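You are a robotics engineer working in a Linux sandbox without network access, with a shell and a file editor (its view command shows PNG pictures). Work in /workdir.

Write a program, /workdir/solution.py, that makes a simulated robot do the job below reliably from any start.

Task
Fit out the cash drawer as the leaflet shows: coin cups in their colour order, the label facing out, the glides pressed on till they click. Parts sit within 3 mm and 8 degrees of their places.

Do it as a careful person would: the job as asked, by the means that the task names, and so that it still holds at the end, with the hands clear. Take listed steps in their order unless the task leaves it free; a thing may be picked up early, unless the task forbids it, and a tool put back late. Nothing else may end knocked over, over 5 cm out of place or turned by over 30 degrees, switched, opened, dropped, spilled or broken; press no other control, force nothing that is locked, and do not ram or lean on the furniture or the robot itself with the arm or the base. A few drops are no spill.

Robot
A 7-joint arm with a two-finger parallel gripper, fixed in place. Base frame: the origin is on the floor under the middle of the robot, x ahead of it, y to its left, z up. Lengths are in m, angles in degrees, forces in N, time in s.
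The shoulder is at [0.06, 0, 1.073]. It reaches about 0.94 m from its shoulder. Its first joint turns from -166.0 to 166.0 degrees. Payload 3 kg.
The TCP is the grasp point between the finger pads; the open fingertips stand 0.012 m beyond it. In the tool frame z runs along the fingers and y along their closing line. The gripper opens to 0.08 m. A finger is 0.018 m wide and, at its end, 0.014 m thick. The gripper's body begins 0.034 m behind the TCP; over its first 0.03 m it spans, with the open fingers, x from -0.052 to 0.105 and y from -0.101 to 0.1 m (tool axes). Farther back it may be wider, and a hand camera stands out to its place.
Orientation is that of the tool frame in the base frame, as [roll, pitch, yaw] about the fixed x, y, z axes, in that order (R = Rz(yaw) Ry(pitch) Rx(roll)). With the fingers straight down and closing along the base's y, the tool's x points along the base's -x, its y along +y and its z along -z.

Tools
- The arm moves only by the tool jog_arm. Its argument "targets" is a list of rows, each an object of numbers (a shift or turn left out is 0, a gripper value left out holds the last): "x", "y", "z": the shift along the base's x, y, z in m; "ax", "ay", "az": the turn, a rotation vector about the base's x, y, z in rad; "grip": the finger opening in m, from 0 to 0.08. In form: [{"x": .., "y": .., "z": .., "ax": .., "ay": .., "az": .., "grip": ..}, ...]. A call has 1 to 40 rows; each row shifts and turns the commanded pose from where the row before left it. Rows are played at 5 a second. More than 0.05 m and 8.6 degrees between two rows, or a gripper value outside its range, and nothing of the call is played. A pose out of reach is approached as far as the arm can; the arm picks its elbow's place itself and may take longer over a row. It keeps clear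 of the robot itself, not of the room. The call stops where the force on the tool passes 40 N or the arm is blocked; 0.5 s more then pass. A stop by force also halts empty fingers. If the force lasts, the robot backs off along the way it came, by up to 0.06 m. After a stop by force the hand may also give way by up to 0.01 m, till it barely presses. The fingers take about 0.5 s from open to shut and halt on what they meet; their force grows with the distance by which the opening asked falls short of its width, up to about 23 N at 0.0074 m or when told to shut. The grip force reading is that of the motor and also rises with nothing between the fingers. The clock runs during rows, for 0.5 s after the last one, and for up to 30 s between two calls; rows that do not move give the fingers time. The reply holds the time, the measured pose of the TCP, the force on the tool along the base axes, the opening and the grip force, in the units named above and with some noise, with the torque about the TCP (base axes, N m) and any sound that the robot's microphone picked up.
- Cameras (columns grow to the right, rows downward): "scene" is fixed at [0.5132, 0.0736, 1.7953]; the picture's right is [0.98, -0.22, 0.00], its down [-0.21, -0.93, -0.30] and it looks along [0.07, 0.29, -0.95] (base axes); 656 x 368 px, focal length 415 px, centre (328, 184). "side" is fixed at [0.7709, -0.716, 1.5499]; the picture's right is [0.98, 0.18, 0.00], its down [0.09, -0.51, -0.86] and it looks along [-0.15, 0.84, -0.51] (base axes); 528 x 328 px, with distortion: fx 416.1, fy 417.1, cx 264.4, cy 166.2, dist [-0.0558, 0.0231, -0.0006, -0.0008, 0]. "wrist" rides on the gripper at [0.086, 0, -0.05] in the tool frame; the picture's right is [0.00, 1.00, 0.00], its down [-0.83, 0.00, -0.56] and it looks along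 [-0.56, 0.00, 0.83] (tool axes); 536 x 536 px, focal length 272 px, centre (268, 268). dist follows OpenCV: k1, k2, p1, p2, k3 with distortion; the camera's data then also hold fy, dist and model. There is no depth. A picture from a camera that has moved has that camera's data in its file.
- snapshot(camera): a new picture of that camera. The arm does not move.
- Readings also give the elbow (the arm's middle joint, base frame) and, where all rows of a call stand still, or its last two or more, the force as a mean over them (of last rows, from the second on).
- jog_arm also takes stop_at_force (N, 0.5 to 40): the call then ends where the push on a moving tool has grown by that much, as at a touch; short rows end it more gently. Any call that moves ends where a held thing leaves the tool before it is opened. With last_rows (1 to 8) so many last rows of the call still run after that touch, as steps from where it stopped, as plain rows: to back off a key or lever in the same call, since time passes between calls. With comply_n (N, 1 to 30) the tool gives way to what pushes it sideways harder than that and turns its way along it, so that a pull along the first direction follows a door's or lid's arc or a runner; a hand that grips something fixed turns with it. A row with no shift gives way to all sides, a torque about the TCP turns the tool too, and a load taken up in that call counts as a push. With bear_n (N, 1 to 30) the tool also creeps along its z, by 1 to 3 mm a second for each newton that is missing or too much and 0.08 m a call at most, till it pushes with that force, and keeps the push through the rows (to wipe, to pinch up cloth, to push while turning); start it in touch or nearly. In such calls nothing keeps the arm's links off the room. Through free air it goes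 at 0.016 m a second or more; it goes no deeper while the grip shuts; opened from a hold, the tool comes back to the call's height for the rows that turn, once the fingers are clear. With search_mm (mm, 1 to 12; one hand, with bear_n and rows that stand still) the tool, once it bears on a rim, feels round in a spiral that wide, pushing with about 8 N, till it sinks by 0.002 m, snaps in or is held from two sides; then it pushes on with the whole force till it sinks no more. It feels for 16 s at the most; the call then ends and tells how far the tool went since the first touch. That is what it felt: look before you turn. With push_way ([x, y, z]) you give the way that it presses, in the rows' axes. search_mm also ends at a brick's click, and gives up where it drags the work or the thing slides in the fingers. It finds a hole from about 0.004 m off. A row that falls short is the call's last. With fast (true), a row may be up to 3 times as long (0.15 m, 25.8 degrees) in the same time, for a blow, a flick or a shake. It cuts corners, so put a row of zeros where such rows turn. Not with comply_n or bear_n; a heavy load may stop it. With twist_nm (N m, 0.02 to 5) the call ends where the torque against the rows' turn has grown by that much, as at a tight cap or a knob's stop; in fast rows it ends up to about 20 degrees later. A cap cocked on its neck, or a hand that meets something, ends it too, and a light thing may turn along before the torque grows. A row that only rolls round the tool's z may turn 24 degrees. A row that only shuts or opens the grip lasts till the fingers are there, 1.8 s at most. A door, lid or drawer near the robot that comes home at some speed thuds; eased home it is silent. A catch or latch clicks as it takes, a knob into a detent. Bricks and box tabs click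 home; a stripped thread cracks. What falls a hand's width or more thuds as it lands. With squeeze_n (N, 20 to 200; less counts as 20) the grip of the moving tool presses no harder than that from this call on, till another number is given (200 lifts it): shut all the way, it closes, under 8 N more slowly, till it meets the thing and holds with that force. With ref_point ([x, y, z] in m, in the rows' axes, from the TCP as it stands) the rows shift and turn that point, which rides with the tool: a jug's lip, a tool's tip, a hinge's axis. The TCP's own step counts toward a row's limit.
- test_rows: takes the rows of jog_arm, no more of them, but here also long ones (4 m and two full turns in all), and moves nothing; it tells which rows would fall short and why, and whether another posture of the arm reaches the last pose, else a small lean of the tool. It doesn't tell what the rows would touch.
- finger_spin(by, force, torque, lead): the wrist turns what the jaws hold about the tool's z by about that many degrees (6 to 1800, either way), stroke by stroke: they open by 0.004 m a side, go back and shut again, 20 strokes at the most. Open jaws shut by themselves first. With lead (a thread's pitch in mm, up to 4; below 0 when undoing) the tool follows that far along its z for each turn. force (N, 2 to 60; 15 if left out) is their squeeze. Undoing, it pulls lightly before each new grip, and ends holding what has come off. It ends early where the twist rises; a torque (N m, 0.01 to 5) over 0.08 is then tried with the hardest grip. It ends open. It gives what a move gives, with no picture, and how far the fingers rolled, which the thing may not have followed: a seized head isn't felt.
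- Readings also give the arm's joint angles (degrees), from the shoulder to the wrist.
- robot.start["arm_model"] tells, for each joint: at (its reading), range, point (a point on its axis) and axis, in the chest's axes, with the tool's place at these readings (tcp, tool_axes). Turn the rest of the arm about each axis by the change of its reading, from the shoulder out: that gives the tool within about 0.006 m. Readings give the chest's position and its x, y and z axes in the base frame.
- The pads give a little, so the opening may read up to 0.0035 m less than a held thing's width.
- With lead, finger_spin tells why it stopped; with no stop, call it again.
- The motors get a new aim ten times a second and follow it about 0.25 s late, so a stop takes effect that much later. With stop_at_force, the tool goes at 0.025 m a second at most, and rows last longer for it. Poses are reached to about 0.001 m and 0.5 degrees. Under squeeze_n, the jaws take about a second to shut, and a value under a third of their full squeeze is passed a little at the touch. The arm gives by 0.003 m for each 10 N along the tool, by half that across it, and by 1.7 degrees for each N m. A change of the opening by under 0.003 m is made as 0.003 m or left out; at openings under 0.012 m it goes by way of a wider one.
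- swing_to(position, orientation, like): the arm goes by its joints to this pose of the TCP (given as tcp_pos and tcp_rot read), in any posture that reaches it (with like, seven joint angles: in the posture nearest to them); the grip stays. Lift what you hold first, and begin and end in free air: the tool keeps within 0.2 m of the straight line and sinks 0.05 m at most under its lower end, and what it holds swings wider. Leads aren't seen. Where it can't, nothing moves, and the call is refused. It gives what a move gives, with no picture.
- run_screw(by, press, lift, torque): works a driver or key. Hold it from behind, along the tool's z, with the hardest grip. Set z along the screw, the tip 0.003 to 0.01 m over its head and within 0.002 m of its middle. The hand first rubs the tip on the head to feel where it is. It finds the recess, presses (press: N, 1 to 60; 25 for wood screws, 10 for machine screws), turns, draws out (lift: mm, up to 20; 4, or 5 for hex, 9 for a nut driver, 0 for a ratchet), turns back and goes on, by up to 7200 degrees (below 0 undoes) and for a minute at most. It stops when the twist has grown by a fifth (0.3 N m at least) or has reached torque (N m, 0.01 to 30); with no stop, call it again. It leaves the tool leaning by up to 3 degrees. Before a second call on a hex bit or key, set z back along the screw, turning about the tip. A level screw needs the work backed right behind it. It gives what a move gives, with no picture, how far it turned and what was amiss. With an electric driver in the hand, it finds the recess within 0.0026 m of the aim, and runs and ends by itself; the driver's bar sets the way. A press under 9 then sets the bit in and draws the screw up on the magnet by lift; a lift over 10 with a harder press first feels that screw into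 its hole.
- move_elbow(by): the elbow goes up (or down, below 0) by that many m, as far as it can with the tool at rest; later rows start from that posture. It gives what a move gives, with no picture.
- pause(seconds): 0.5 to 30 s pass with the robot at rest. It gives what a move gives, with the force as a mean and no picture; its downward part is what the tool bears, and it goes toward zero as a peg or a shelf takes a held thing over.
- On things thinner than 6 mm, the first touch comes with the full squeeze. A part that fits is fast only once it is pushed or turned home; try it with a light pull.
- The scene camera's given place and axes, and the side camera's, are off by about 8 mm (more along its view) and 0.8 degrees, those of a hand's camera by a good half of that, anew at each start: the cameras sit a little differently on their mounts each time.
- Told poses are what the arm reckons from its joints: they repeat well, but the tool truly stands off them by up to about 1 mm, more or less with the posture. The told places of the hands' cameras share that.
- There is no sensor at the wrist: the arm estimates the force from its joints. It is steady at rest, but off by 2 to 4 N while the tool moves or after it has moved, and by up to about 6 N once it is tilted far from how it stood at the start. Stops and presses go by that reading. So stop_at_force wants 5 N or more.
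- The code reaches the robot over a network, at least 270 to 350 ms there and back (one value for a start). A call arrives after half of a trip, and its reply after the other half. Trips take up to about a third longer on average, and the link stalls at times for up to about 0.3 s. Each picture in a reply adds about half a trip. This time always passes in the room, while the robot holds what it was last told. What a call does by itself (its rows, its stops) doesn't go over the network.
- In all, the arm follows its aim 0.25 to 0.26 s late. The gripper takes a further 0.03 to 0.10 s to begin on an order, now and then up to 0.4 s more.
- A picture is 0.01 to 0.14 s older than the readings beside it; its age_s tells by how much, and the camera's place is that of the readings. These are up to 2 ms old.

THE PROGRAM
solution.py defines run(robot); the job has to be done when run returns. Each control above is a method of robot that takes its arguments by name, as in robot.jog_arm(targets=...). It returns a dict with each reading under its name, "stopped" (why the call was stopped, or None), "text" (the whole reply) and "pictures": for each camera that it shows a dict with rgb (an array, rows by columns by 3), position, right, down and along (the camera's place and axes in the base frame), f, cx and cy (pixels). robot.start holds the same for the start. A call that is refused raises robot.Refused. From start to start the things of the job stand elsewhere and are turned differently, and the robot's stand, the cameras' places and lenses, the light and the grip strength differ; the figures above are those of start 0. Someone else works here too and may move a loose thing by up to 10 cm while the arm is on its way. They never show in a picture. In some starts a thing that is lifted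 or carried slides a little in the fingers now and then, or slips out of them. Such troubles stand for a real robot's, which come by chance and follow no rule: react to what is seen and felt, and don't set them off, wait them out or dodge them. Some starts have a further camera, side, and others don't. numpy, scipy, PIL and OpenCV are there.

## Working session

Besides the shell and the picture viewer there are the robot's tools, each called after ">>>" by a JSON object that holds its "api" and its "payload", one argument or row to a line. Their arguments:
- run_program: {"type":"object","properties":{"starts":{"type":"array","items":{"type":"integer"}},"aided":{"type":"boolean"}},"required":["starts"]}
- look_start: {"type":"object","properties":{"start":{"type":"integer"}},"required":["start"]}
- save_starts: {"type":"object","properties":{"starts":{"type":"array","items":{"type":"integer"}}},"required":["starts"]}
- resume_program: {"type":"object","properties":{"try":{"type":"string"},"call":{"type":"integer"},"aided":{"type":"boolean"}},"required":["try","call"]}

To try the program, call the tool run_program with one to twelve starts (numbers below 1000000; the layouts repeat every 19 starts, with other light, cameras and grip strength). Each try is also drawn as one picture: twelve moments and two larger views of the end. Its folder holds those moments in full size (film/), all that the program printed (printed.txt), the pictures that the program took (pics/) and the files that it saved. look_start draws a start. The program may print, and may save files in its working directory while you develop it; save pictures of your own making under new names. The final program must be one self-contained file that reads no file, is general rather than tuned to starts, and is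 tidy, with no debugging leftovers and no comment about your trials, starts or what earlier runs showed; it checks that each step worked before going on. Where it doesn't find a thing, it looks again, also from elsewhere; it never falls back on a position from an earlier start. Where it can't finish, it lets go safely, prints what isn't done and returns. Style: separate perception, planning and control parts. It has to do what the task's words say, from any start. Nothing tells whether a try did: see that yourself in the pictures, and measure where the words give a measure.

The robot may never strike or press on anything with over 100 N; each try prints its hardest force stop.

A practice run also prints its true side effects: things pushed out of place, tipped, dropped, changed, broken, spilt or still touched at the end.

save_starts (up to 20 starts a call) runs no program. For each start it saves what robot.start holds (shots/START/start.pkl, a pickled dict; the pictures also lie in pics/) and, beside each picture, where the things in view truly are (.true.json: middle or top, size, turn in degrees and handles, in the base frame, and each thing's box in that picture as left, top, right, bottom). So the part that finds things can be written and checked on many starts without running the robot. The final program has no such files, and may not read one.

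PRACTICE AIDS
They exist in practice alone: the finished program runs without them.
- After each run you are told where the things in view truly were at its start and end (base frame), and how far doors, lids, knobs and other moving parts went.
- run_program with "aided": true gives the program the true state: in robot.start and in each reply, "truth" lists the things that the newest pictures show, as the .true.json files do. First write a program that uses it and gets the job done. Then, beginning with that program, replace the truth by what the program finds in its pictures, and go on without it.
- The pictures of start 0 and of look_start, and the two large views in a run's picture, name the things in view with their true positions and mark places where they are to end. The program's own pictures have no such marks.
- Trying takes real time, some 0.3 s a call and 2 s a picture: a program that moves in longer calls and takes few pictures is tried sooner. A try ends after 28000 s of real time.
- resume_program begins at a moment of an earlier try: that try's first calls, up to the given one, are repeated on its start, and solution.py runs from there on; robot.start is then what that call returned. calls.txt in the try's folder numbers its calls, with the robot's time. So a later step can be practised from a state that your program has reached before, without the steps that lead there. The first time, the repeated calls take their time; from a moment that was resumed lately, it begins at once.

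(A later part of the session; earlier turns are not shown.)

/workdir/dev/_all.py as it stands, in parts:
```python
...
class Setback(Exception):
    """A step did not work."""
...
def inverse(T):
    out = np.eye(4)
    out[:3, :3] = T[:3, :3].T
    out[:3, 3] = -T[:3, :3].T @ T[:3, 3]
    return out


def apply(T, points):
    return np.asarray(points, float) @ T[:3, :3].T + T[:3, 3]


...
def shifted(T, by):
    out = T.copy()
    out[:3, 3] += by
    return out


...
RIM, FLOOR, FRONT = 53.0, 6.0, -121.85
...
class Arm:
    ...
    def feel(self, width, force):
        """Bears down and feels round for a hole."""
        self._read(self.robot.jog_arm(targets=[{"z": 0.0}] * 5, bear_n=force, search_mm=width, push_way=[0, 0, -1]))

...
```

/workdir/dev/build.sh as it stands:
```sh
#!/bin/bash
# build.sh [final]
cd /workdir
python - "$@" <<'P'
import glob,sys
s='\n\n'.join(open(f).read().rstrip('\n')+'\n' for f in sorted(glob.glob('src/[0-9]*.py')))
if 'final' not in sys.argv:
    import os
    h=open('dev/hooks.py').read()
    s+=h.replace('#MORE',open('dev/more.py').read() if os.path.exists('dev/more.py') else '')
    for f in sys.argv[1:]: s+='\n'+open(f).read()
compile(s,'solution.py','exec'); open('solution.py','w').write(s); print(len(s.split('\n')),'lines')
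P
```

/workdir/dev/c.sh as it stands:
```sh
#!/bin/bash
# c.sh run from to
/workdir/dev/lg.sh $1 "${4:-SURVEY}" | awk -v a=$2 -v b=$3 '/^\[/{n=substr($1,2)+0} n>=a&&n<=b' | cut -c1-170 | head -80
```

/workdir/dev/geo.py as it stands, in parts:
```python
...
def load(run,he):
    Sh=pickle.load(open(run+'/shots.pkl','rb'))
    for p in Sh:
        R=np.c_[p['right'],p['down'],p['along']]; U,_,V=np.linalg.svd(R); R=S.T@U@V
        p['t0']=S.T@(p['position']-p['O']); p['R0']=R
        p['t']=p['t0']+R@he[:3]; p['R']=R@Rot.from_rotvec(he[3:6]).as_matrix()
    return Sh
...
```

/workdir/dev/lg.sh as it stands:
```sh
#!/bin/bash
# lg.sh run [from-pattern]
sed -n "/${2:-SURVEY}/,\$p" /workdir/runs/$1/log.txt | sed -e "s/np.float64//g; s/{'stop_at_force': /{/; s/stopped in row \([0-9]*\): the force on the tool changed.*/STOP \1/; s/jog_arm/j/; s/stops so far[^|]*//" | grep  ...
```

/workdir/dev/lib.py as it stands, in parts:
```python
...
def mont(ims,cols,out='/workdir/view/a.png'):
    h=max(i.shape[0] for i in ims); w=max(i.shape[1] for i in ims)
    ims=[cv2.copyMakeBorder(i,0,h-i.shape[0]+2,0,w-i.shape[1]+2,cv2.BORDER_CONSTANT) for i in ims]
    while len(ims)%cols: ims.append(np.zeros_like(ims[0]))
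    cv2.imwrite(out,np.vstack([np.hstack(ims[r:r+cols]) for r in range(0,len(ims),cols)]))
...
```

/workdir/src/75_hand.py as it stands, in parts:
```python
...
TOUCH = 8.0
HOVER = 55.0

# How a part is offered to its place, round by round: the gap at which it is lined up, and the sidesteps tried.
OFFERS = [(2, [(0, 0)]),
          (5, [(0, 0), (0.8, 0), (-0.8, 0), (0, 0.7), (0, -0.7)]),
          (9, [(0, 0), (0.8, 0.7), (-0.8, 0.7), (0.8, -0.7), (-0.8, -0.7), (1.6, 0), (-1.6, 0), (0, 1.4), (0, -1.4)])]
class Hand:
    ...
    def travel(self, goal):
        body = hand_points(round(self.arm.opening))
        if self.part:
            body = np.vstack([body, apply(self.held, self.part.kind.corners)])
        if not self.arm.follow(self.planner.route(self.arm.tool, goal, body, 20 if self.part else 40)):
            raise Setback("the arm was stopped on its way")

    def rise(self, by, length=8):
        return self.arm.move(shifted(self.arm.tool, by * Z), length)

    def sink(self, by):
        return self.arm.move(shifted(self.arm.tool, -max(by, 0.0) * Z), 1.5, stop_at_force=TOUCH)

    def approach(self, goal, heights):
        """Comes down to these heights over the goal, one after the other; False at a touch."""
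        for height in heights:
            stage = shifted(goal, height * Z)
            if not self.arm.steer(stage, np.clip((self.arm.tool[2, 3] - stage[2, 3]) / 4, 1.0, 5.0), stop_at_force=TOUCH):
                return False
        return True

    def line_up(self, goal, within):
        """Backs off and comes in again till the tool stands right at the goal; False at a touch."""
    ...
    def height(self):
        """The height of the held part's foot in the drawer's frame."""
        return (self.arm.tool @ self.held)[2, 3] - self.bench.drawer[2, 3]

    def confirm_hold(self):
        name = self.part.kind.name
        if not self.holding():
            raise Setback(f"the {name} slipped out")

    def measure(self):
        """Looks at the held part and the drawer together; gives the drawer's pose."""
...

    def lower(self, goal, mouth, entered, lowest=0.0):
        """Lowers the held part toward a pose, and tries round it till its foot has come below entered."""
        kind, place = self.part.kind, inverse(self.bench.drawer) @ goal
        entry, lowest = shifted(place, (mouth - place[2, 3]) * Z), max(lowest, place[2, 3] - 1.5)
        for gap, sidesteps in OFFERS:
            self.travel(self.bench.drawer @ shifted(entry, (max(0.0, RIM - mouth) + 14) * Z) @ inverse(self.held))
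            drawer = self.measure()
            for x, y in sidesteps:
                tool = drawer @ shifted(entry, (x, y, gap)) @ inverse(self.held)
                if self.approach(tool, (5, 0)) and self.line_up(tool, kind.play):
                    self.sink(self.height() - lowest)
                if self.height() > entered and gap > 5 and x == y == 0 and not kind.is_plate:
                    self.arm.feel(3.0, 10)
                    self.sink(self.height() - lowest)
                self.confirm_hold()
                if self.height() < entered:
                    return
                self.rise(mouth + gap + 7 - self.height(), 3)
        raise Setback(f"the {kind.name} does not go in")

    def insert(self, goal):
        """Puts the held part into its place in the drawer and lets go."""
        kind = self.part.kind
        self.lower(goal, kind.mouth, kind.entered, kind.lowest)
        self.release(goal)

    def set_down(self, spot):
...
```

View /workdir/view/a.png

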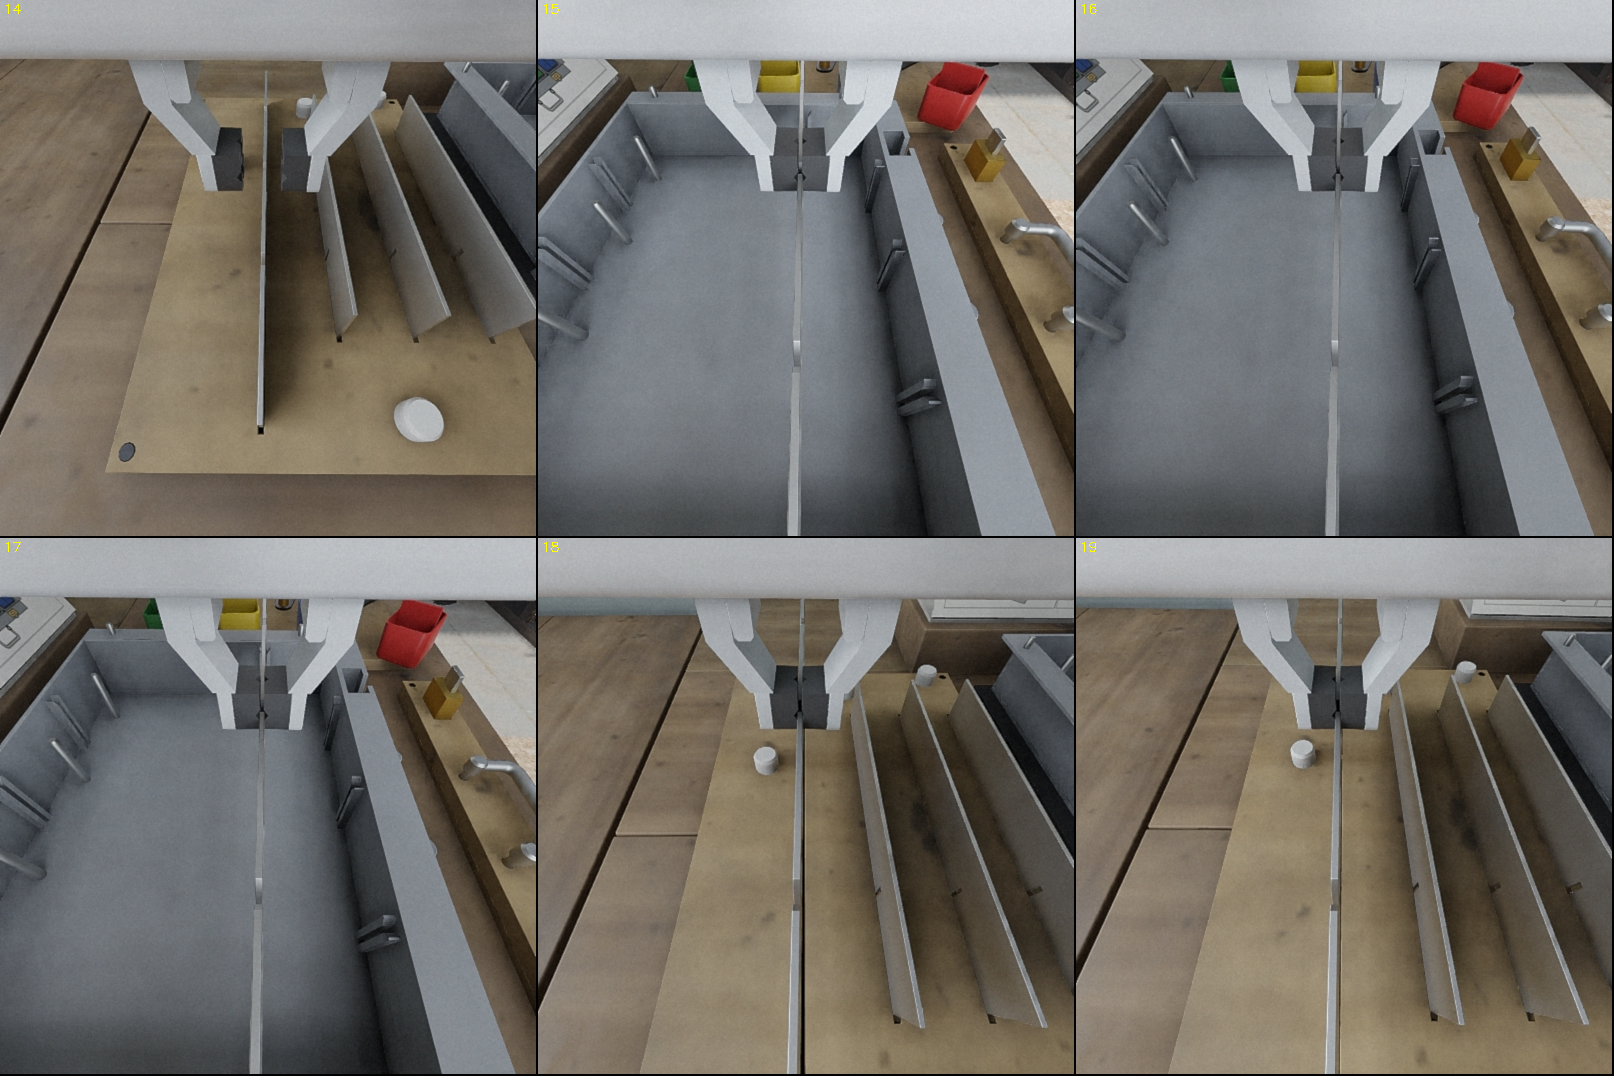

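```bash
cd /workdir && cat dev/lib.py dev/ih.py dev/t2.py; ls dev
```

```text
import glob, pickle, sys, os
_src=''.join(open(f).read()+'\n\n' for f in sorted(glob.glob('/workdir/src/[0-9]*.py')))
open('/workdir/dev/_all.py','w').write(_src)
exec(compile(_src,'/workdir/dev/_all.py','exec'))
KIND={k.name:k for k in KINDS}
np.set_printoptions(suppress=True,linewidth=200,precision=2)
def tool_of(p):
    T=np.eye(4); T[:3,:3]=Rotation.from_euler('xyz',p['rot'],degrees=True).as_matrix(); T[:3,3]=1000*np.array(p['tcp']); return T
def load_shots(run):
    out=[]
    for p in pickle.load(open(run+'/shots.pkl','rb')):
        q=Picture(p,tool_of(p),p['opening']*1000); q.name=p['name']; q.O=p['O']*1000; q.truth=p.get('truth'); out.append(q)
    return out
def draw(pic,items,scale=3,crop=None,pad=25,flip=True,label=None):
    px=[]
    for it in items:
        s=Sighting(pic,*it); px.append(s.image(it[1])[0])
    if crop is None:
        a=np.vstack(px+[np.zeros((0,2))]); crop=(0,0,*pic.size) if len(a)==0 else (*np.maximum(a.min(0)-pad,0).astype(int),*np.minimum(a.max(0)+pad,pic.size).astype(int))
    if scale>20: scale=scale/max(crop[2]-crop[0],crop[3]-crop[1])
    im=cv2.resize(pic.rgb[crop[1]:crop[3],crop[0]:crop[2],::-1],None,fx=scale,fy=scale,interpolation=cv2.INTER_CUBIC)
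    for a,c in zip(px,itertools.cycle([(0,0,255),(0,255,0),(255,0,255),(255,255,0)])):
        for q in (a-crop[:2]+.5)*scale-.5: cv2.circle(im,tuple((q*16).round().astype(int)),13,c,-1,cv2.LINE_AA,4)
    if flip: im=np.ascontiguousarray(im[::-1,::-1])
    if label is not None: cv2.putText(im,str(label),(3,13),0,.45,(0,255,255),1)
    return im
def mont(ims,cols,out='/workdir/view/a.png'):
    h=max(i.shape[0] for i in ims); w=max(i.shape[1] for i in ims)
    ims=[cv2.copyMakeBorder(i,0,h-i.shape[0]+2,0,w-i.shape[1]+2,cv2.BORDER_CONSTANT) for i in ims]
    while len(ims)%cols: ims.append(np.zeros_like(ims[0]))
    cv2.imwrite(out,np.vstack([np.hstack(ims[r:r+cols]) for r in range(0,len(ims),cols)]))
def parametric(build,P,views,prior=2.0,reaches=(5,3,2,2),quiet=False,free=None,mount=None):
    """offline: fit named dimensions. build(dict)->Shape; views: (picture,T or func(P)->T,others).
    free=(mm,deg): per-view camera errors kept in picture.err; mount: dict with 'M' refined too"""
    from scipy.spatial import cKDTree
    names=list(P); x0=np.array([P[k] for k in names],float); x=x0.copy(); n=len(x); nv=len(views)
    for p,_,_ in views:
        if not hasattr(p,'err'): p.err=np.zeros(6)
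    for reach in reaches:
        if mount is not None:
            for p,_,_ in views: p.camera=p.told@mount['M']@offset(p.err)
        def outl(xx):
            d=dict(zip(names,xx)); return build(type('g',(),d)),d
        sh,d=outl(x); seen=[]; Ts=[]
        for p,T,o in views:
            TT=T(d) if callable(T) else T; Ts.append(TT); seen.append(Sighting(p,sh,TT,o).match(TT,reach))
        err=np.concatenate([-s.distance for s in seen]); tr=np.concatenate([s.weight for s in seen]); J=[]
        for e in np.eye(n):
            sh2,d2=outl(x+1e-3*e); col=[]; sh2.solids=[]
            for s,(p,T,o) in zip(seen,views):
                TT=T(d2) if callable(T) else T
                if not len(s.points): continue
                pts=sh2.outline(apply(inverse(TT),p.eye))[0]; dd,i=cKDTree(pts).query(s.points)
                col.append(np.where(dd<.02,((p.project(apply(TT,pts[i]))-s.pixels)*s.normals).sum(1)/1e-3,0))
            J.append(np.concatenate(col))
        J=np.array(J).T; pr=np.full(n,prior); cur=x-x0
        if free:
            B=np.zeros((len(err),6*nv+6)); k=0
            for j,(s,T) in enumerate(zip(seen,Ts)):
                c=s.picture.camera; m=len(s.points)
                for a,e in enumerate(np.eye(6)):
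                    B[k:k+m,6*j+a]=B[k:k+m,6*nv+a]=(s.misfit(c@inverse(offset(.01*e))@inverse(c)@T)-s.misfit(T))/.01
                k+=m
            J=np.c_[J,B]; pr=np.r_[pr,np.tile(np.repeat(free,3),nv),np.repeat(mount.get('sd',(3,.3)),3)]; cur=np.r_[cur,np.concatenate([p.err for p,_,_ in views]),np.zeros(6)]
        step=np.zeros(len(pr))
        for sc in np.geomspace(reach/2,reach/3,6):
            w=tr/(1+((err+J@step)/sc)**2)**2; H=J.T@(J*w[:,None])+np.diag(pr**-2.)
            step=-np.linalg.solve(H,J.T@(w*err)+cur/pr**2)
        x=x+step[:n]
        if free:
            for j,(p,_,_) in enumerate(views): p.err=p.err+step[n+6*j:n+6*j+6]
            mount['M']=mount['M']@offset(step[-6:])
    if mount is not None:
        for p,_,_ in views: p.camera=p.told@mount['M']@offset(p.err)
    sd=np.sqrt(np.diag(np.linalg.inv(H)))
    if not quiet: print(' '.join(f'{k}={a:.2f}'+(f'({b:.1f})' if b>.15 else '') for k,a,b in zip(names,x,sd)),'| med',np.median(abs(err[tr>.5])).round(2))
    return dict(zip(names,x))
def load_run(run):
    f=glob.glob(f'/workdir/runs/{run}/data.pkl')[0]; R=pickle.load(open(f,'rb')); P=[]
    for d in R['shots']:
        p=Picture(d,d['tool'],d['opening']).mounted(R['mount']) if d['camera']=='wrist' else Picture(d)
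        p.d=d; P.append(p)
    return R,P
from lib import *
def dataset(runs):
    out=[]
    for run in runs:
        R,P=load_run(run); last=None
        for i,p in enumerate(P):
            for n,T in p.d.get('overlay') or []:
                if n=='drawer': continue
                k=KIND[n]
                if k.grasped(p.opening): out.append((run,i,k,p,inverse(p.tool)@T,last,R))
                else: last=(p,T)
    return out
RUNS=['015_start20','015_start25','015_start21','015_start4','015_start0','015_start22','014_start10']
if __name__=='__main__':
    def ends(length,height,light):
        s=Shape(0.25)
        for side in (-1,1):
            s.line((side*length/2,-.6,height),(side*length/2,.6,height),side*light).line((side*length/2,-.6,0),(side*length/2,.6,0))
        return s.block((-length/2,-1,0),(length/2,1,height))
    for run,i,k,p,held,last,R in dataset(RUNS):
        if k is not LABEL: continue
        D=inverse(R['drawer']); q,T=last
        res=[]
        for light in (1,0):
            al=span(3,.1); poses=np.array([T@pose(a*X) for a in al]); sc=Sighting(q,plate_ends(50,38) if light else ends(50,38,0),T).scores(poses,.8)
            res.append((D@poses[sc.argmax()])[0,3])
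        T0=p.tool@held; out=[]
        for blur in (.6,1.0):
            g=grid(span(2.5,.1),np.arange(-7,10,.2)); poses=np.array([T0@pose((a,0,-b)) for a,b in g]); s=Sighting(p,ends(50,38,0),T0); sc=s.scores(poses,blur); j=sc.argmax()
            far=abs(g[:,1]-g[j,1])>1.5
            out.append((g[j],round(sc[j],2),round(sc[far].max(),2),len(s.points)))
        print(run,i,'board x',(D@T)[0,3].round(2),np.round(res,2),'| held x',held[0,3].round(2),'z',held[2,3].round(2),out)
from lib import *
# t2.py kind cols size crop overlay runs... : in-hand pictures
kind=sys.argv[1]; cols=int(sys.argv[2]); size=int(sys.argv[3]); crop=tuple(int(x) for x in sys.argv[4].split(',')); ov=int(sys.argv[5]); n=int(sys.argv[6]); ims=[]
for run in sys.argv[7:]:
    R,P=load_run(run); k=0
    for i,p in enumerate(P):
        o=p.d.get('overlay') or []
        if any(kind in nme for nme,_ in o) and KIND[[nme for nme,_ in o if kind in nme][0]].grasped(p.opening) and k<n:
            k+=1
            ims.append(draw(p,[(DRAWER if nme=='drawer' else KIND[nme].shape,T) for nme,T in o] if ov else [],scale=size,crop=crop,label=f'{run} {i}'))
mont(ims,cols)
_all.py
a1.py
a2.py
a3.py
ba.py
build.sh
c.sh
c1.py
f1.py
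f2.py
geo.py
h1.py
he0.npy
hooks.py
ih.py
ih2.py
ih3.py
l1.py
l2.py
lg.sh
lib.py
m1.py
m2.py
m3.py
m4.py
m5.py
m6.py
m7.py
m8.py
m9.py
md0.pkl
md1.0.pkl
md2.2.pkl
mont.py
more.py
r1.py
sh.py
sm.py
t1.py
t2.py
t3.py
v.py
x1.py
x_fric.py
xlib.py
```

```bash
cd /workdir/dev && cat > p1.py <<'E'
from lib import *
ims=[]
for run,idx in (('016_start11',[15,17,19]),('015_start4',[15,17,19]),('015_start0',[15,17]),('015_start21',[15,17])):
    R=pickle.load(open(f'/workdir/runs/{run}/data.pkl','rb'))
    for i in idx:
        d=R['shots'][i]; im=d['rgb'][::-1,::-1][55:,228:308,::-1]
        im=cv2.resize(np.ascontiguousarray(im),None,fx=2,fy=2,interpolation=cv2.INTER_CUBIC); cv2.putText(im,f'{run[4:]} {i}',(3,13),0,.45,(0,255,255),1); ims.append(im)
mont(ims,10)
E
python p1.py; sed -n 1,200p v.py
```

```text
from lib import *
# v.py run cols size idx[:x0,y0,x1,y1]...  (-o overlay of the model as it stood at the next picture)
a=sys.argv[1:]; ov='-o' in a; a=[x for x in a if x!='-o']
R,P=load_run(a[0]); ims=[]
for f in a[3:]:
    crop=None
    if ':' in f: f,c=f.split(':'); crop=tuple(int(x) for x in c.split(','))
    i=int(f); p=P[i]; items=[]
    if ov:
        items=p.d.get('overlay') 
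        items=[(DRAWER if n=='drawer' else KIND[n].shape,T) for n,T in items] if items else [(DRAWER,R['drawer'])]
    ims.append(draw(p,items,scale=int(a[2]),crop=crop or (0,0,*p.size),flip=p.tool is not None,label=i))
mont(ims,int(a[1]))
```

View /workdir/view/a.png

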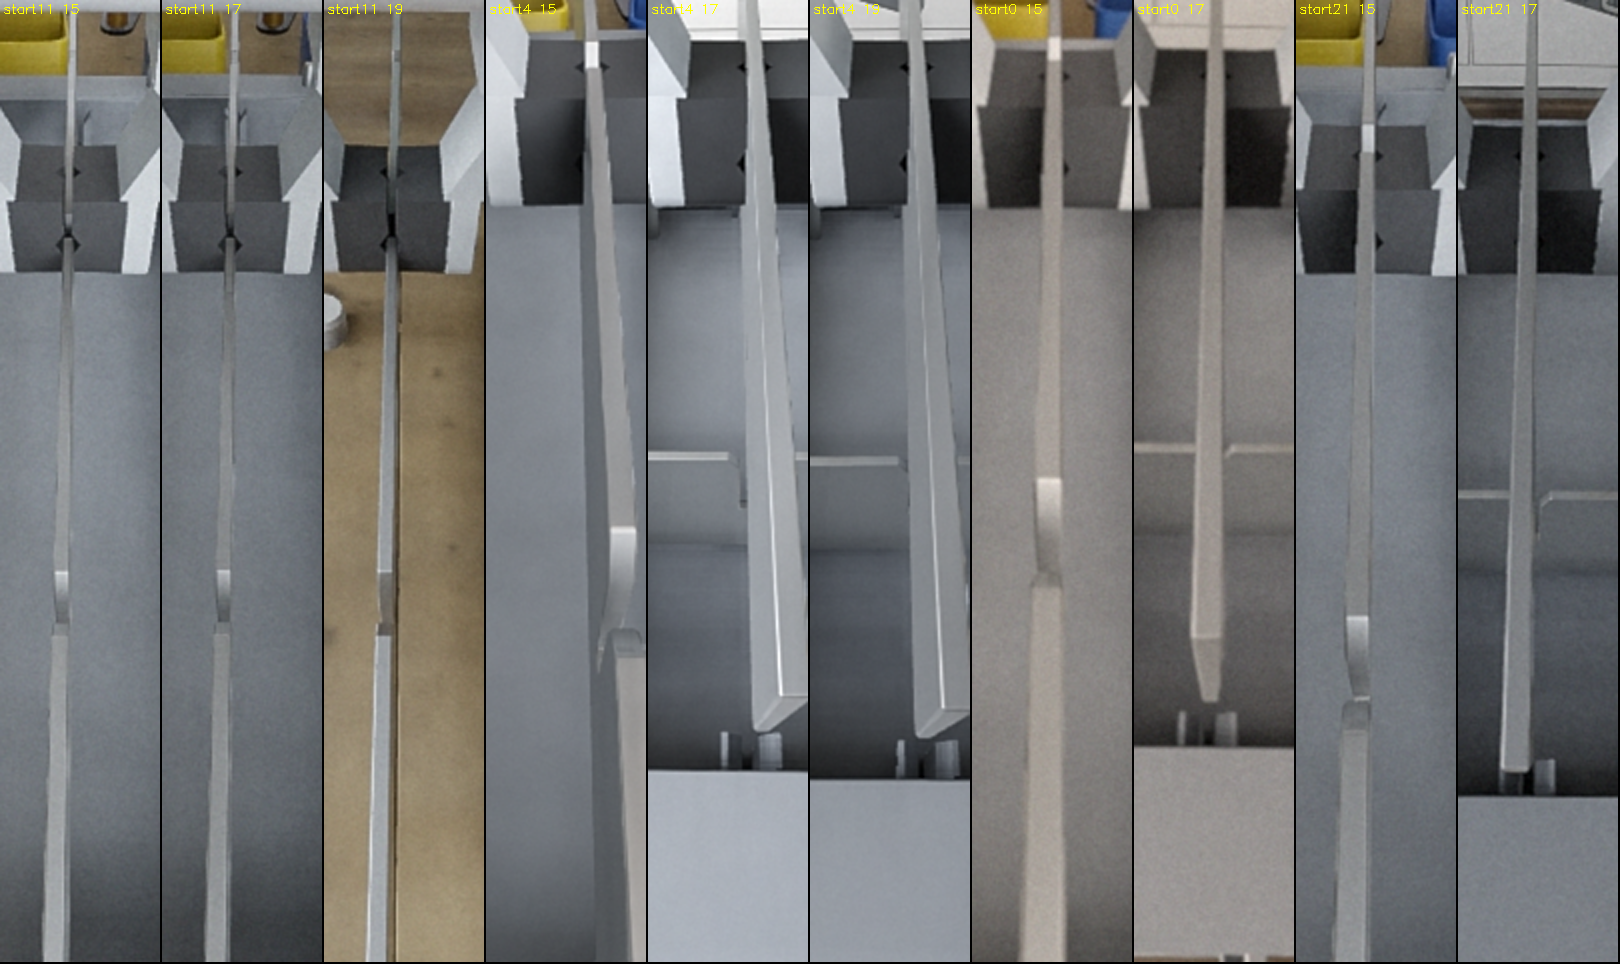

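```bash
cd /workdir && python - <<'E'
s=open('src/75_hand.py').read()
old=s[s.index("    def lower(self"):s.index("    def insert(self")]
new='''    def lower(self, goal, mouth, entered, lowest=0.0):
        """Lowers the held part toward a pose, and tries round it till its foot has come below entered.

        A divider's slide in the fingers can't be seen; it shows in that it ends twice at one height far below the mouth.
        """
        kind, place = self.part.kind, inverse(self.bench.drawer) @ goal
        entry, lowest, ends = shifted(place, (mouth - place[2, 3]) * Z), max(lowest, place[2, 3] - 1.5), []
        for gap, sidesteps in OFFERS:
            self.travel(self.bench.drawer @ shifted(entry, (max(0.0, RIM - mouth) + 18) * Z) @ inverse(self.held))
            drawer = self.measure()
            for x, y in sidesteps:
                tool = drawer @ shifted(entry, (x, y, gap)) @ inverse(self.held)
                if self.approach(tool, (5, 0)) and self.line_up(tool, kind.play):
                    self.sink(self.height() - lowest)
                if self.height() > entered and gap > 5 and x == y == 0 and not kind.is_plate:
                    self.arm.feel(3.0, 10)
                    self.sink(self.height() - lowest)
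                self.confirm_hold()
                end = self.height()
                if end < entered or kind.is_long and end < mouth - 26 and any(abs(end - other) < 0.8 for other in ends):
                    return
                ends.append(end)
                self.rise(mouth + gap + 7 - end, 3)
        raise Setback(f"the {kind.name} does not go in")

'''
s=s.replace(old,new)
s=s.replace("body = np.vstack([body, apply(self.held, self.part.kind.corners)])","body = np.vstack([body, apply(self.held, self.part.kind.corners) + SLIDE * Z])")
s=s.replace("HOVER = 55.0\n","HOVER = 55.0\nSLIDE = 8.0\n")
open('src/75_hand.py','w').write(s)
E
dev/build.sh; rm -rf runs/016_start{0,1,2,3,5,6,7,8,9,12,13}
```

```text
1648 lines
```

>>> {"api": "run_program", "payload": {
  "starts": [11,1,2,3,5,6],
  "aided": true
}}

```text
start 11: the program ran to its end; ended at 1529 s after 748 calls; force stops 0; side effects: none; picture: runs/017_start11/film.png
truly, at the start (base frame, m): long divider middle [0.235, 0.62, 0.767], turned 45.0 degrees; cross divider middle [0.319, 0.534, 0.767], turned 45.0 degrees; cross divider middle [0.291, 0.562, 0.767], turned 45.0 degrees; cross divider middle [0.262, 0.59, 0.767], turned 45.0 degrees; yellow coin cup middle [0.668, 0.239, 0.775], turned -41.0 degrees; note weight middle [0.626, 0.064, 0.77], turned 176.0 degrees; red coin cup middle [0.518, 0.136, 0.775], turned 99.0 degrees; note weight middle [0.705, 0.118, 0.77], turned 34.0 degrees; green coin cup middle [0.713, 0.291, 0.775], turned -45.0 degrees; note weight middle [0.744, 0.186, 0.77], turned 49.0 degrees; blue coin cup middle [0.593, 0.189, 0.775], turned -42.0 degrees; note weight middle [0.78, 0.225, 0.77], turned 42.0 degrees; drawer lock middle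 [0.446, 0.205, 0.767], turned -45.0 degrees; drawer pull middle [0.366, 0.28, 0.759], turned -45.0 degrees; cash label middle [0.292, 0.363, 0.764], turned -45.0 degrees; drawer glide middle [0.186, 0.475, 0.764], turned -109.0 degrees
truly, at the end (base frame, m): long divider middle [0.475, 0.39, 0.768], turned -45.0 degrees; cross divider middle [0.457, 0.474, 0.768], turned 45.0 degrees; cross divider middle [0.508, 0.423, 0.768], turned 45.0 degrees; cross divider middle [0.559, 0.371, 0.768], turned 45.0 degrees; yellow coin cup middle [0.38, 0.448, 0.769], turned -45.0 degrees; note weight middle [0.468, 0.536, 0.764], turned -45.0 degrees; red coin cup middle [0.43, 0.396, 0.769], turned 135.0 degrees; note weight middle [0.518, 0.485, 0.764], turned -45.0 degrees; green coin cup middle [0.482, 0.346, 0.769], turned -45.0 degrees; note weight middle [0.57, 0.433, 0.764], turned -45.0 degrees; blue coin cup middle [0.532, 0.295, 0.769], turned -45.0 degrees; note weight middle [0.62, 0.383, 0.764], turned -45.0 degrees; drawer lock middle [0.49, 0.279, 0.785], turned -45.0 degrees; drawer pull middle [0.407, 0.322, 0.772], turned -45.0 degrees; cash label middle [0.355, 0.4, 0.778], turned -45.0 degrees; drawer glide middle [0.455, 0.589, 0.799], turned -130.0 degrees
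The drawer is fitted out.

start 1: the program ran to its end; ended at 1029 s after 479 calls; force stops 0; side effects: none; picture: runs/017_start1/film.png
truly, at the start (base frame, m): long divider middle [0.271, 0.655, 0.767], turned 45.0 degrees; cross divider middle [0.354, 0.569, 0.767], turned 45.0 degrees; cross divider middle [0.326, 0.598, 0.767], turned 45.0 degrees; cross divider middle [0.298, 0.626, 0.767], turned 45.0 degrees; yellow coin cup middle [0.697, 0.275, 0.775], turned -45.0 degrees; note weight middle [0.653, 0.12, 0.77], turned 50.0 degrees; red coin cup middle [0.576, 0.175, 0.775], turned -39.0 degrees; note weight middle [0.714, 0.15, 0.77], turned 38.0 degrees; green coin cup middle [0.752, 0.336, 0.775], turned -53.0 degrees; note weight middle [0.755, 0.195, 0.77], turned 48.0 degrees; blue coin cup middle [0.641, 0.212, 0.775], turned -46.0 degrees; note weight middle [0.819, 0.256, 0.77], turned 45.0 degrees; drawer lock middle [0.481, 0.241, 0.767], turned -45.0 degrees; drawer pull middle [0.401, 0.316, 0.759], turned -45.0 degrees; cash label middle [0.327, 0.398, 0.764], turned -45.0 degrees; drawer glide middle [0.202, 0.632, 0.764], turned -173.0 degrees
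truly, at the end (base frame, m): long divider middle [0.51, 0.425, 0.768], turned -45.0 degrees; cross divider middle [0.493, 0.51, 0.768], turned 45.0 degrees; cross divider middle [0.544, 0.459, 0.768], turned 45.0 degrees; cross divider middle [0.595, 0.408, 0.768], turned 45.0 degrees; yellow coin cup middle [0.415, 0.483, 0.769], turned -45.0 degrees; note weight middle [0.503, 0.571, 0.764], turned -45.0 degrees; red coin cup middle [0.466, 0.432, 0.769], turned -45.0 degrees; note weight middle [0.554, 0.521, 0.764], turned -45.0 degrees; green coin cup middle [0.517, 0.381, 0.769], turned -45.0 degrees; note weight middle [0.605, 0.469, 0.764], turned -45.0 degrees; blue coin cup middle [0.568, 0.33, 0.769], turned -45.0 degrees; note weight middle [0.655, 0.418, 0.764], turned -45.0 degrees; drawer lock middle [0.526, 0.315, 0.785], turned -45.0 degrees; drawer pull middle [0.443, 0.357, 0.772], turned -45.0 degrees; cash label middle [0.391, 0.435, 0.778], turned -45.0 degrees; drawer glide middle [0.709, 0.405, 0.799], turned 147.0 degrees
The drawer is fitted out.

start 2: the program ran to its end; ended at 1048 s after 513 calls; force stops 0; side effects: none; picture: runs/017_start2/film.png
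truly, at the start (base frame, m): long divider middle [0.342, 0.585, 0.767], turned 45.0 degrees; cross divider middle [0.425, 0.499, 0.767], turned 45.0 degrees; cross divider middle [0.397, 0.527, 0.767], turned 45.0 degrees; cross divider middle [0.368, 0.555, 0.767], turned 45.0 degrees; yellow coin cup middle [0.766, 0.207, 0.775], turned -45.0 degrees; note weight middle [0.707, 0.015, 0.77], turned 67.0 degrees; red coin cup middle [0.664, 0.106, 0.775], turned -39.0 degrees; note weight middle [0.78, 0.085, 0.77], turned -147.0 degrees; green coin cup middle [0.82, 0.268, 0.775], turned 147.0 degrees; note weight middle [0.818, 0.126, 0.77], turned 43.0 degrees; blue coin cup middle [0.716, 0.153, 0.775], turned -45.0 degrees; note weight middle [0.89, 0.191, 0.77], turned -83.0 degrees; drawer lock middle [0.552, 0.17, 0.767], turned -45.0 degrees; drawer pull middle [0.472, 0.245, 0.759], turned -45.0 degrees; cash label middle [0.398, 0.327, 0.764], turned -45.0 degrees; drawer glide middle [0.285, 0.588, 0.764], turned -155.0 degrees
truly, at the end (base frame, m): long divider middle [0.581, 0.355, 0.768], turned -45.0 degrees; cross divider middle [0.563, 0.439, 0.768], turned 45.0 degrees; cross divider middle [0.614, 0.388, 0.768], turned 45.0 degrees; cross divider middle [0.665, 0.337, 0.768], turned 45.0 degrees; yellow coin cup middle [0.485, 0.412, 0.769], turned -45.0 degrees; note weight middle [0.574, 0.5, 0.764], turned -45.0 degrees; red coin cup middle [0.536, 0.361, 0.769], turned -45.0 degrees; note weight middle [0.625, 0.45, 0.764], turned -45.0 degrees; green coin cup middle [0.587, 0.31, 0.769], turned 135.0 degrees; note weight middle [0.676, 0.399, 0.764], turned -45.0 degrees; blue coin cup middle [0.638, 0.259, 0.769], turned -45.0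 degrees; note weight middle [0.726, 0.348, 0.764], turned -46.0 degrees; drawer lock middle [0.597, 0.243, 0.785], turned -45.0 degrees; drawer pull middle [0.514, 0.287, 0.772], turned -45.0 degrees; cash label middle [0.462, 0.365, 0.778], turned -45.0 degrees; drawer glide middle [0.561, 0.554, 0.799], turned -174.0 degrees
The drawer is fitted out.

start 3: the program ran to its end; ended at 968 s after 470 calls; force stops 0; side effects: none; picture: runs/017_start3/film.png
truly, at the start (base frame, m): long divider middle [0.271, 0.585, 0.767], turned 45.0 degrees; cross divider middle [0.354, 0.499, 0.767], turned 45.0 degrees; cross divider middle [0.326, 0.527, 0.767], turned 45.0 degrees; cross divider middle [0.298, 0.555, 0.767], turned 45.0 degrees; yellow coin cup middle [0.697, 0.204, 0.775], turned -45.0 degrees; note weight middle [0.657, 0.055, 0.77], turned 42.0 degrees; red coin cup middle [0.58, 0.119, 0.775], turned 54.0 degrees; note weight middle [0.705, 0.083, 0.77], turned 49.0 degrees; green coin cup middle [0.748, 0.252, 0.775], turned -46.0 degrees; note weight middle [0.772, 0.139, 0.77], turned 41.0 degrees; blue coin cup middle [0.645, 0.162, 0.775], turned -54.0 degrees; note weight middle [0.802, 0.177, 0.77], turned 42.0 degrees; drawer lock middle [0.481, 0.17, 0.767], turned -45.0 degrees; drawer pull middle [0.401, 0.245, 0.759], turned -45.0 degrees; cash label middle [0.327, 0.327, 0.764], turned -45.0 degrees; drawer glide middle [0.172, 0.541, 0.764], turned -29.0 degrees
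truly, at the end (base frame, m): long divider middle [0.51, 0.354, 0.768], turned -45.0 degrees; cross divider middle [0.493, 0.438, 0.768], turned 45.0 degrees; cross divider middle [0.544, 0.387, 0.768], turned 45.0 degrees; cross divider middle [0.595, 0.337, 0.768], turned 45.0 degrees; yellow coin cup middle [0.415, 0.411, 0.769], turned -45.0 degrees; note weight middle [0.503, 0.5, 0.764], turned -46.0 degrees; red coin cup middle [0.465, 0.361, 0.769], turned 135.0 degrees; note weight middle [0.554, 0.449, 0.764], turned -45.0 degrees; green coin cup middle [0.517, 0.31, 0.769], turned -45.0 degrees; note weight middle [0.605, 0.399, 0.764], turned -45.0 degrees; blue coin cup middle [0.567, 0.259, 0.769], turned -45.0 degrees; note weight middle [0.655, 0.348, 0.764], turned -46.0 degrees; drawer lock middle [0.527, 0.243, 0.785], turned -45.0 degrees; drawer pull middle [0.443, 0.286, 0.772], turned -45.0 degrees; cash label middle [0.391, 0.365, 0.778], turned -45.0 degrees; drawer glide middle [0.49, 0.554, 0.799], turned -49.0 degrees
The drawer is fitted out.

start 5: the program ran to its end; ended at 949 s after 462 calls; force stops 0; side effects: none; picture: runs/017_start5/film.png
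truly, at the start (base frame, m): long divider middle [0.2, 0.514, 0.767], turned 45.0 degrees; cross divider middle [0.284, 0.428, 0.767], turned 45.0 degrees; cross divider middle [0.255, 0.456, 0.767], turned 45.0 degrees; cross divider middle [0.227, 0.484, 0.767], turned 45.0 degrees; yellow coin cup middle [0.625, 0.14, 0.775], turned -44.0 degrees; note weight middle [0.591, -0.06, 0.77], turned -30.0 degrees; red coin cup middle [0.532, 0.008, 0.775], turned 121.0 degrees; note weight middle [0.639, 0.011, 0.77], turned 35.0 degrees; green coin cup middle [0.677, 0.185, 0.775], turned -45.0 degrees; note weight middle [0.695, 0.063, 0.77], turned 52.0 degrees; blue coin cup middle [0.562, 0.075, 0.775], turned -49.0 degrees; note weight middle [0.743, 0.115, 0.77], turned 41.0 degrees; drawer lock middle [0.41, 0.099, 0.767], turned -45.0 degrees; drawer pull middle [0.331, 0.174, 0.759], turned -45.0 degrees; cash label middle [0.257, 0.257, 0.764], turned -45.0 degrees; drawer glide middle [0.139, 0.519, 0.764], turned -22.0 degrees
truly, at the end (base frame, m): long divider middle [0.439, 0.284, 0.768], turned -45.0 degrees; cross divider middle [0.422, 0.368, 0.768], turned 45.0 degrees; cross divider middle [0.473, 0.317, 0.768], turned 45.0 degrees; cross divider middle [0.523, 0.266, 0.768], turned 45.0 degrees; yellow coin cup middle [0.344, 0.341, 0.769], turned -45.0 degrees; note weight middle [0.432, 0.43, 0.764], turned -45.0 degrees; red coin cup middle [0.395, 0.29, 0.769], turned 135.0 degrees; note weight middle [0.483, 0.379, 0.764], turned -45.0 degrees; green coin cup middle [0.446, 0.24, 0.769], turned -45.0 degrees; note weight middle [0.534, 0.328, 0.764], turned -45.0 degrees; blue coin cup middle [0.497, 0.189, 0.769], turned -45.0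 degrees; note weight middle [0.585, 0.277, 0.764], turned -45.0 degrees; drawer lock middle [0.456, 0.173, 0.785], turned -45.0 degrees; drawer pull middle [0.372, 0.216, 0.772], turned -45.0 degrees; cash label middle [0.32, 0.295, 0.778], turned -45.0 degrees; drawer glide middle [0.639, 0.264, 0.799], turned -82.0 degrees
The drawer is fitted out.

start 6: the program ran to its end; ended at 1049 s after 513 calls; force stops 0; side effects: none; picture: runs/017_start6/film.png
truly, at the start (base frame, m): long divider middle [0.306, 0.691, 0.767], turned 45.0 degrees; cross divider middle [0.39, 0.605, 0.767], turned 45.0 degrees; cross divider middle [0.361, 0.633, 0.767], turned 45.0 degrees; cross divider middle [0.333, 0.661, 0.767], turned 45.0 degrees; yellow coin cup middle [0.736, 0.321, 0.775], turned -43.0 degrees; note weight middle [0.701, 0.141, 0.77], turned 51.0 degrees; red coin cup middle [0.629, 0.207, 0.775], turned -45.0 degrees; note weight middle [0.742, 0.184, 0.77], turned 42.0 degrees; green coin cup middle [0.783, 0.362, 0.775], turned -45.0 degrees; note weight middle [0.799, 0.249, 0.77], turned 42.0 degrees; blue coin cup middle [0.678, 0.254, 0.775], turned -45.0 degrees; note weight middle [0.843, 0.285, 0.77], turned 60.0 degrees; drawer lock middle [0.516, 0.276, 0.767], turned -45.0 degrees; drawer pull middle [0.437, 0.351, 0.759], turned -45.0 degrees; cash label middle [0.363, 0.433, 0.764], turned -45.0 degrees; drawer glide middle [0.273, 0.71, 0.764], turned -123.0 degrees
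truly, at the end (base frame, m): long divider middle [0.546, 0.46, 0.768], turned -45.0 degrees; cross divider middle [0.528, 0.545, 0.768], turned 45.0 degrees; cross divider middle [0.579, 0.494, 0.768], turned 45.0 degrees; cross divider middle [0.63, 0.443, 0.768], turned 45.0 degrees; yellow coin cup middle [0.45, 0.519, 0.769], turned -45.0 degrees; note weight middle [0.538, 0.607, 0.764], turned -45.0 degrees; red coin cup middle [0.502, 0.467, 0.769], turned -45.0 degrees; note weight middle [0.59, 0.556, 0.764], turned -45.0 degrees; green coin cup middle [0.552, 0.416, 0.769], turned -45.0 degrees; note weight middle [0.64, 0.505, 0.764], turned -46.0 degrees; blue coin cup middle [0.603, 0.366, 0.769], turned -45.0 degrees; note weight middle [0.691, 0.454, 0.764], turned -45.0 degrees; drawer lock middle [0.562, 0.349, 0.785], turned -45.0 degrees; drawer pull middle [0.478, 0.393, 0.772], turned -45.0 degrees; cash label middle [0.426, 0.472, 0.778], turned -45.0 degrees; drawer glide middle [0.415, 0.549, 0.799], turned -144.0 degrees
The drawer is fitted out.
```

```bash
cd /workdir; python dev/sm.py 017
```

```text
017_start1 calls 479 t 1004 snaps 4 presses 11 [-0.01,0.6] The drawer is fitted out.
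      223:sight the coin cup is not where it was
017_start2 calls 513 t 1024 snaps 4 presses 11 [-0.35,0.45] The drawer is fitted out.
      217:stopover
      240:note weight 2 touches
      459:glide 2 touches
017_start3 calls 470 t 943 snaps 4 presses 13 [0.04,2.32] The drawer is fitted out.
017_start5 calls 462 t 926 snaps 4 presses 11 [0.22,0.73] The drawer is fitted out.
017_start6 calls 513 t 1026 snaps 4 presses 11 [0.35,1.38] The drawer is fitted out.
      213:stopover
      378:label 3 touches
017_start11 calls 748 t 1505 snaps 4 presses 12 [0.29,2.88] The drawer is fitted out.
      212:slide note weight -12.61  est-true [ 9.66 -3.6   3.95] tilt 4
      239:slide note weight -2.68  est-true [11.11 -2.23 -2.54] tilt 4
      243:feel note weight
      282:lower the note weight does not go in
      291:note weight 16 touches
      293:stopover
      305:sight the note weight is not where it was
      320:take the fingers met something over the note weight
      562:lower the label does not go in
      590:label 19 touches
      592:stopover
```

```bash
cd /workdir/dev && grep -h SURVEY ../runs/01[457]*/log.txt | sort | uniq -c; cat > p2.py <<'E'
from lib import *
ims=[]
for run in sys.argv[1:]:
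    R=pickle.load(open(f'/workdir/runs/{run}/data.pkl','rb'))
    w=[d for d in R['shots'] if d['camera']=='wrist']; d=w[7]
    im=np.ascontiguousarray(d['rgb'][::-1,::-1,::-1][55:400]); cv2.putText(im,run,(3,13),0,.45,(0,255,255),1); ims.append(im)
mont(ims,3)
E
python p2.py 017_start{1,2,3,5,6,11}; cd ..; dev/c.sh 017_start11 200 222
```

```text
     13   SURVEY ('yellow', 'red', 'green', 'blue') 19
[200] j 5 {8.0} [299.55  55.05  43.09] F [-0.6, 0.4, 1.0] op 0.024 
[201] j 1  [299.9   54.84  43.29] F [-1.5, 0.8, 0.2] op 0.0139 
[202] j 5  [300.47  55.12  64.09] F [-0.1, 1.2, -0.7] op 0.0139 
  TAKEN note weight None [300.05  54.51  12.45   0.    -0.    86.72] heading 177 lean 0 [ 0.16  0.   -0.15  0.   -0.2   0.  ]
[203] j 17  [107.81  83.34 102.39] F [-0.6, 1.2, 0.4] op 0.0139 
[205] pic 32 t=452.9 q=[35.3, 44.6, -0.4, 86.8, 0.0, 48.9, -10.3]
  in_hand [-0.39  0.24  0.23  0.27  0.11 -0.4 ] [((0.91), 125)] est-true [-0.65 -2.   -0.47] tilt 0
  drawer_in [-0.7  -0.83  0.95] [-0.02 -0.03  0.  ] 1.0 218
[206] j 5 {8.0} [108.3   83.56  83.09] F [0.7, 1.2, 1.5] op 0.0139 
[207] j 5 {8.0} [107.31  83.56  78.89] F [-1.5, 1.2, 1.7] op 0.0144 
[208] j 30 {8.0} [108.44  84.4   51.99] F [0.4, 1.0, 1.3] op 0.0125 STOP 22
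[209] j 11  [107.59  83.13  85.29] F [-0.7, -1.0, -2.8] op 0.0125 
[210] j 4  [108.09  84.05 100.99] F [-0.9, 0.7, -0.4] op 0.0125 
[212] pic 33 t=468.4 q=[34.6, 45.0, 0.4, 86.0, -0.2, 49.6, -10.4]
  in_hand [ -0.06   0.58 -12.61   0.77   0.11  -1.36] [((0.43), 57)] est-true [ 9.66 -3.6   3.95] tilt 4
  drawer_in [-0.45 -1.08  0.84] [-0.03 -0.02 -0.05] 1.0 223
[213] j 3 {8.0} [108.44  83.41  99.29] F [0.0, 0.2, 0.5] op 0.0125 
[214] j 5 {8.0} [107.95  83.77  94.89] F [1.4, -0.1, 1.6] op 0.0125 
[215] j 3 {8.0} [107.73  82.71  94.19] F [0.1, -0.5, 0.9] op 0.0125 
[216] j 31 {8.0} [107.59  83.42  91.59] F [0.6, 0.1, 2.1] op 0.0125 STOP 6
[217] j 3  [107.66  83.06  99.89] F [-1.5, -0.4, 0.1] op 0.0125 
[218] j 2 {8.0} [108.8   83.06  99.49] F [-1.9, 0.1, -0.6] op 0.0125 
[219] j 4 {8.0} [108.72  82.99  93.89] F [-1.0, 2.0, 0.8] op 0.0125 
[220] j 31 {8.0} [108.73  83.7   91.39] F [-1.3, 0.4, 2.5] op 0.0125 STOP 7
[221] j 3  [108.58  82.57  99.59] F [-0.4, 0.0, -1.2] op 0.0125 
[222] j 2 {8.0} [106.6   82.57  99.19] F [-0.9, -0.1, -0.3] op 0.0125 
```

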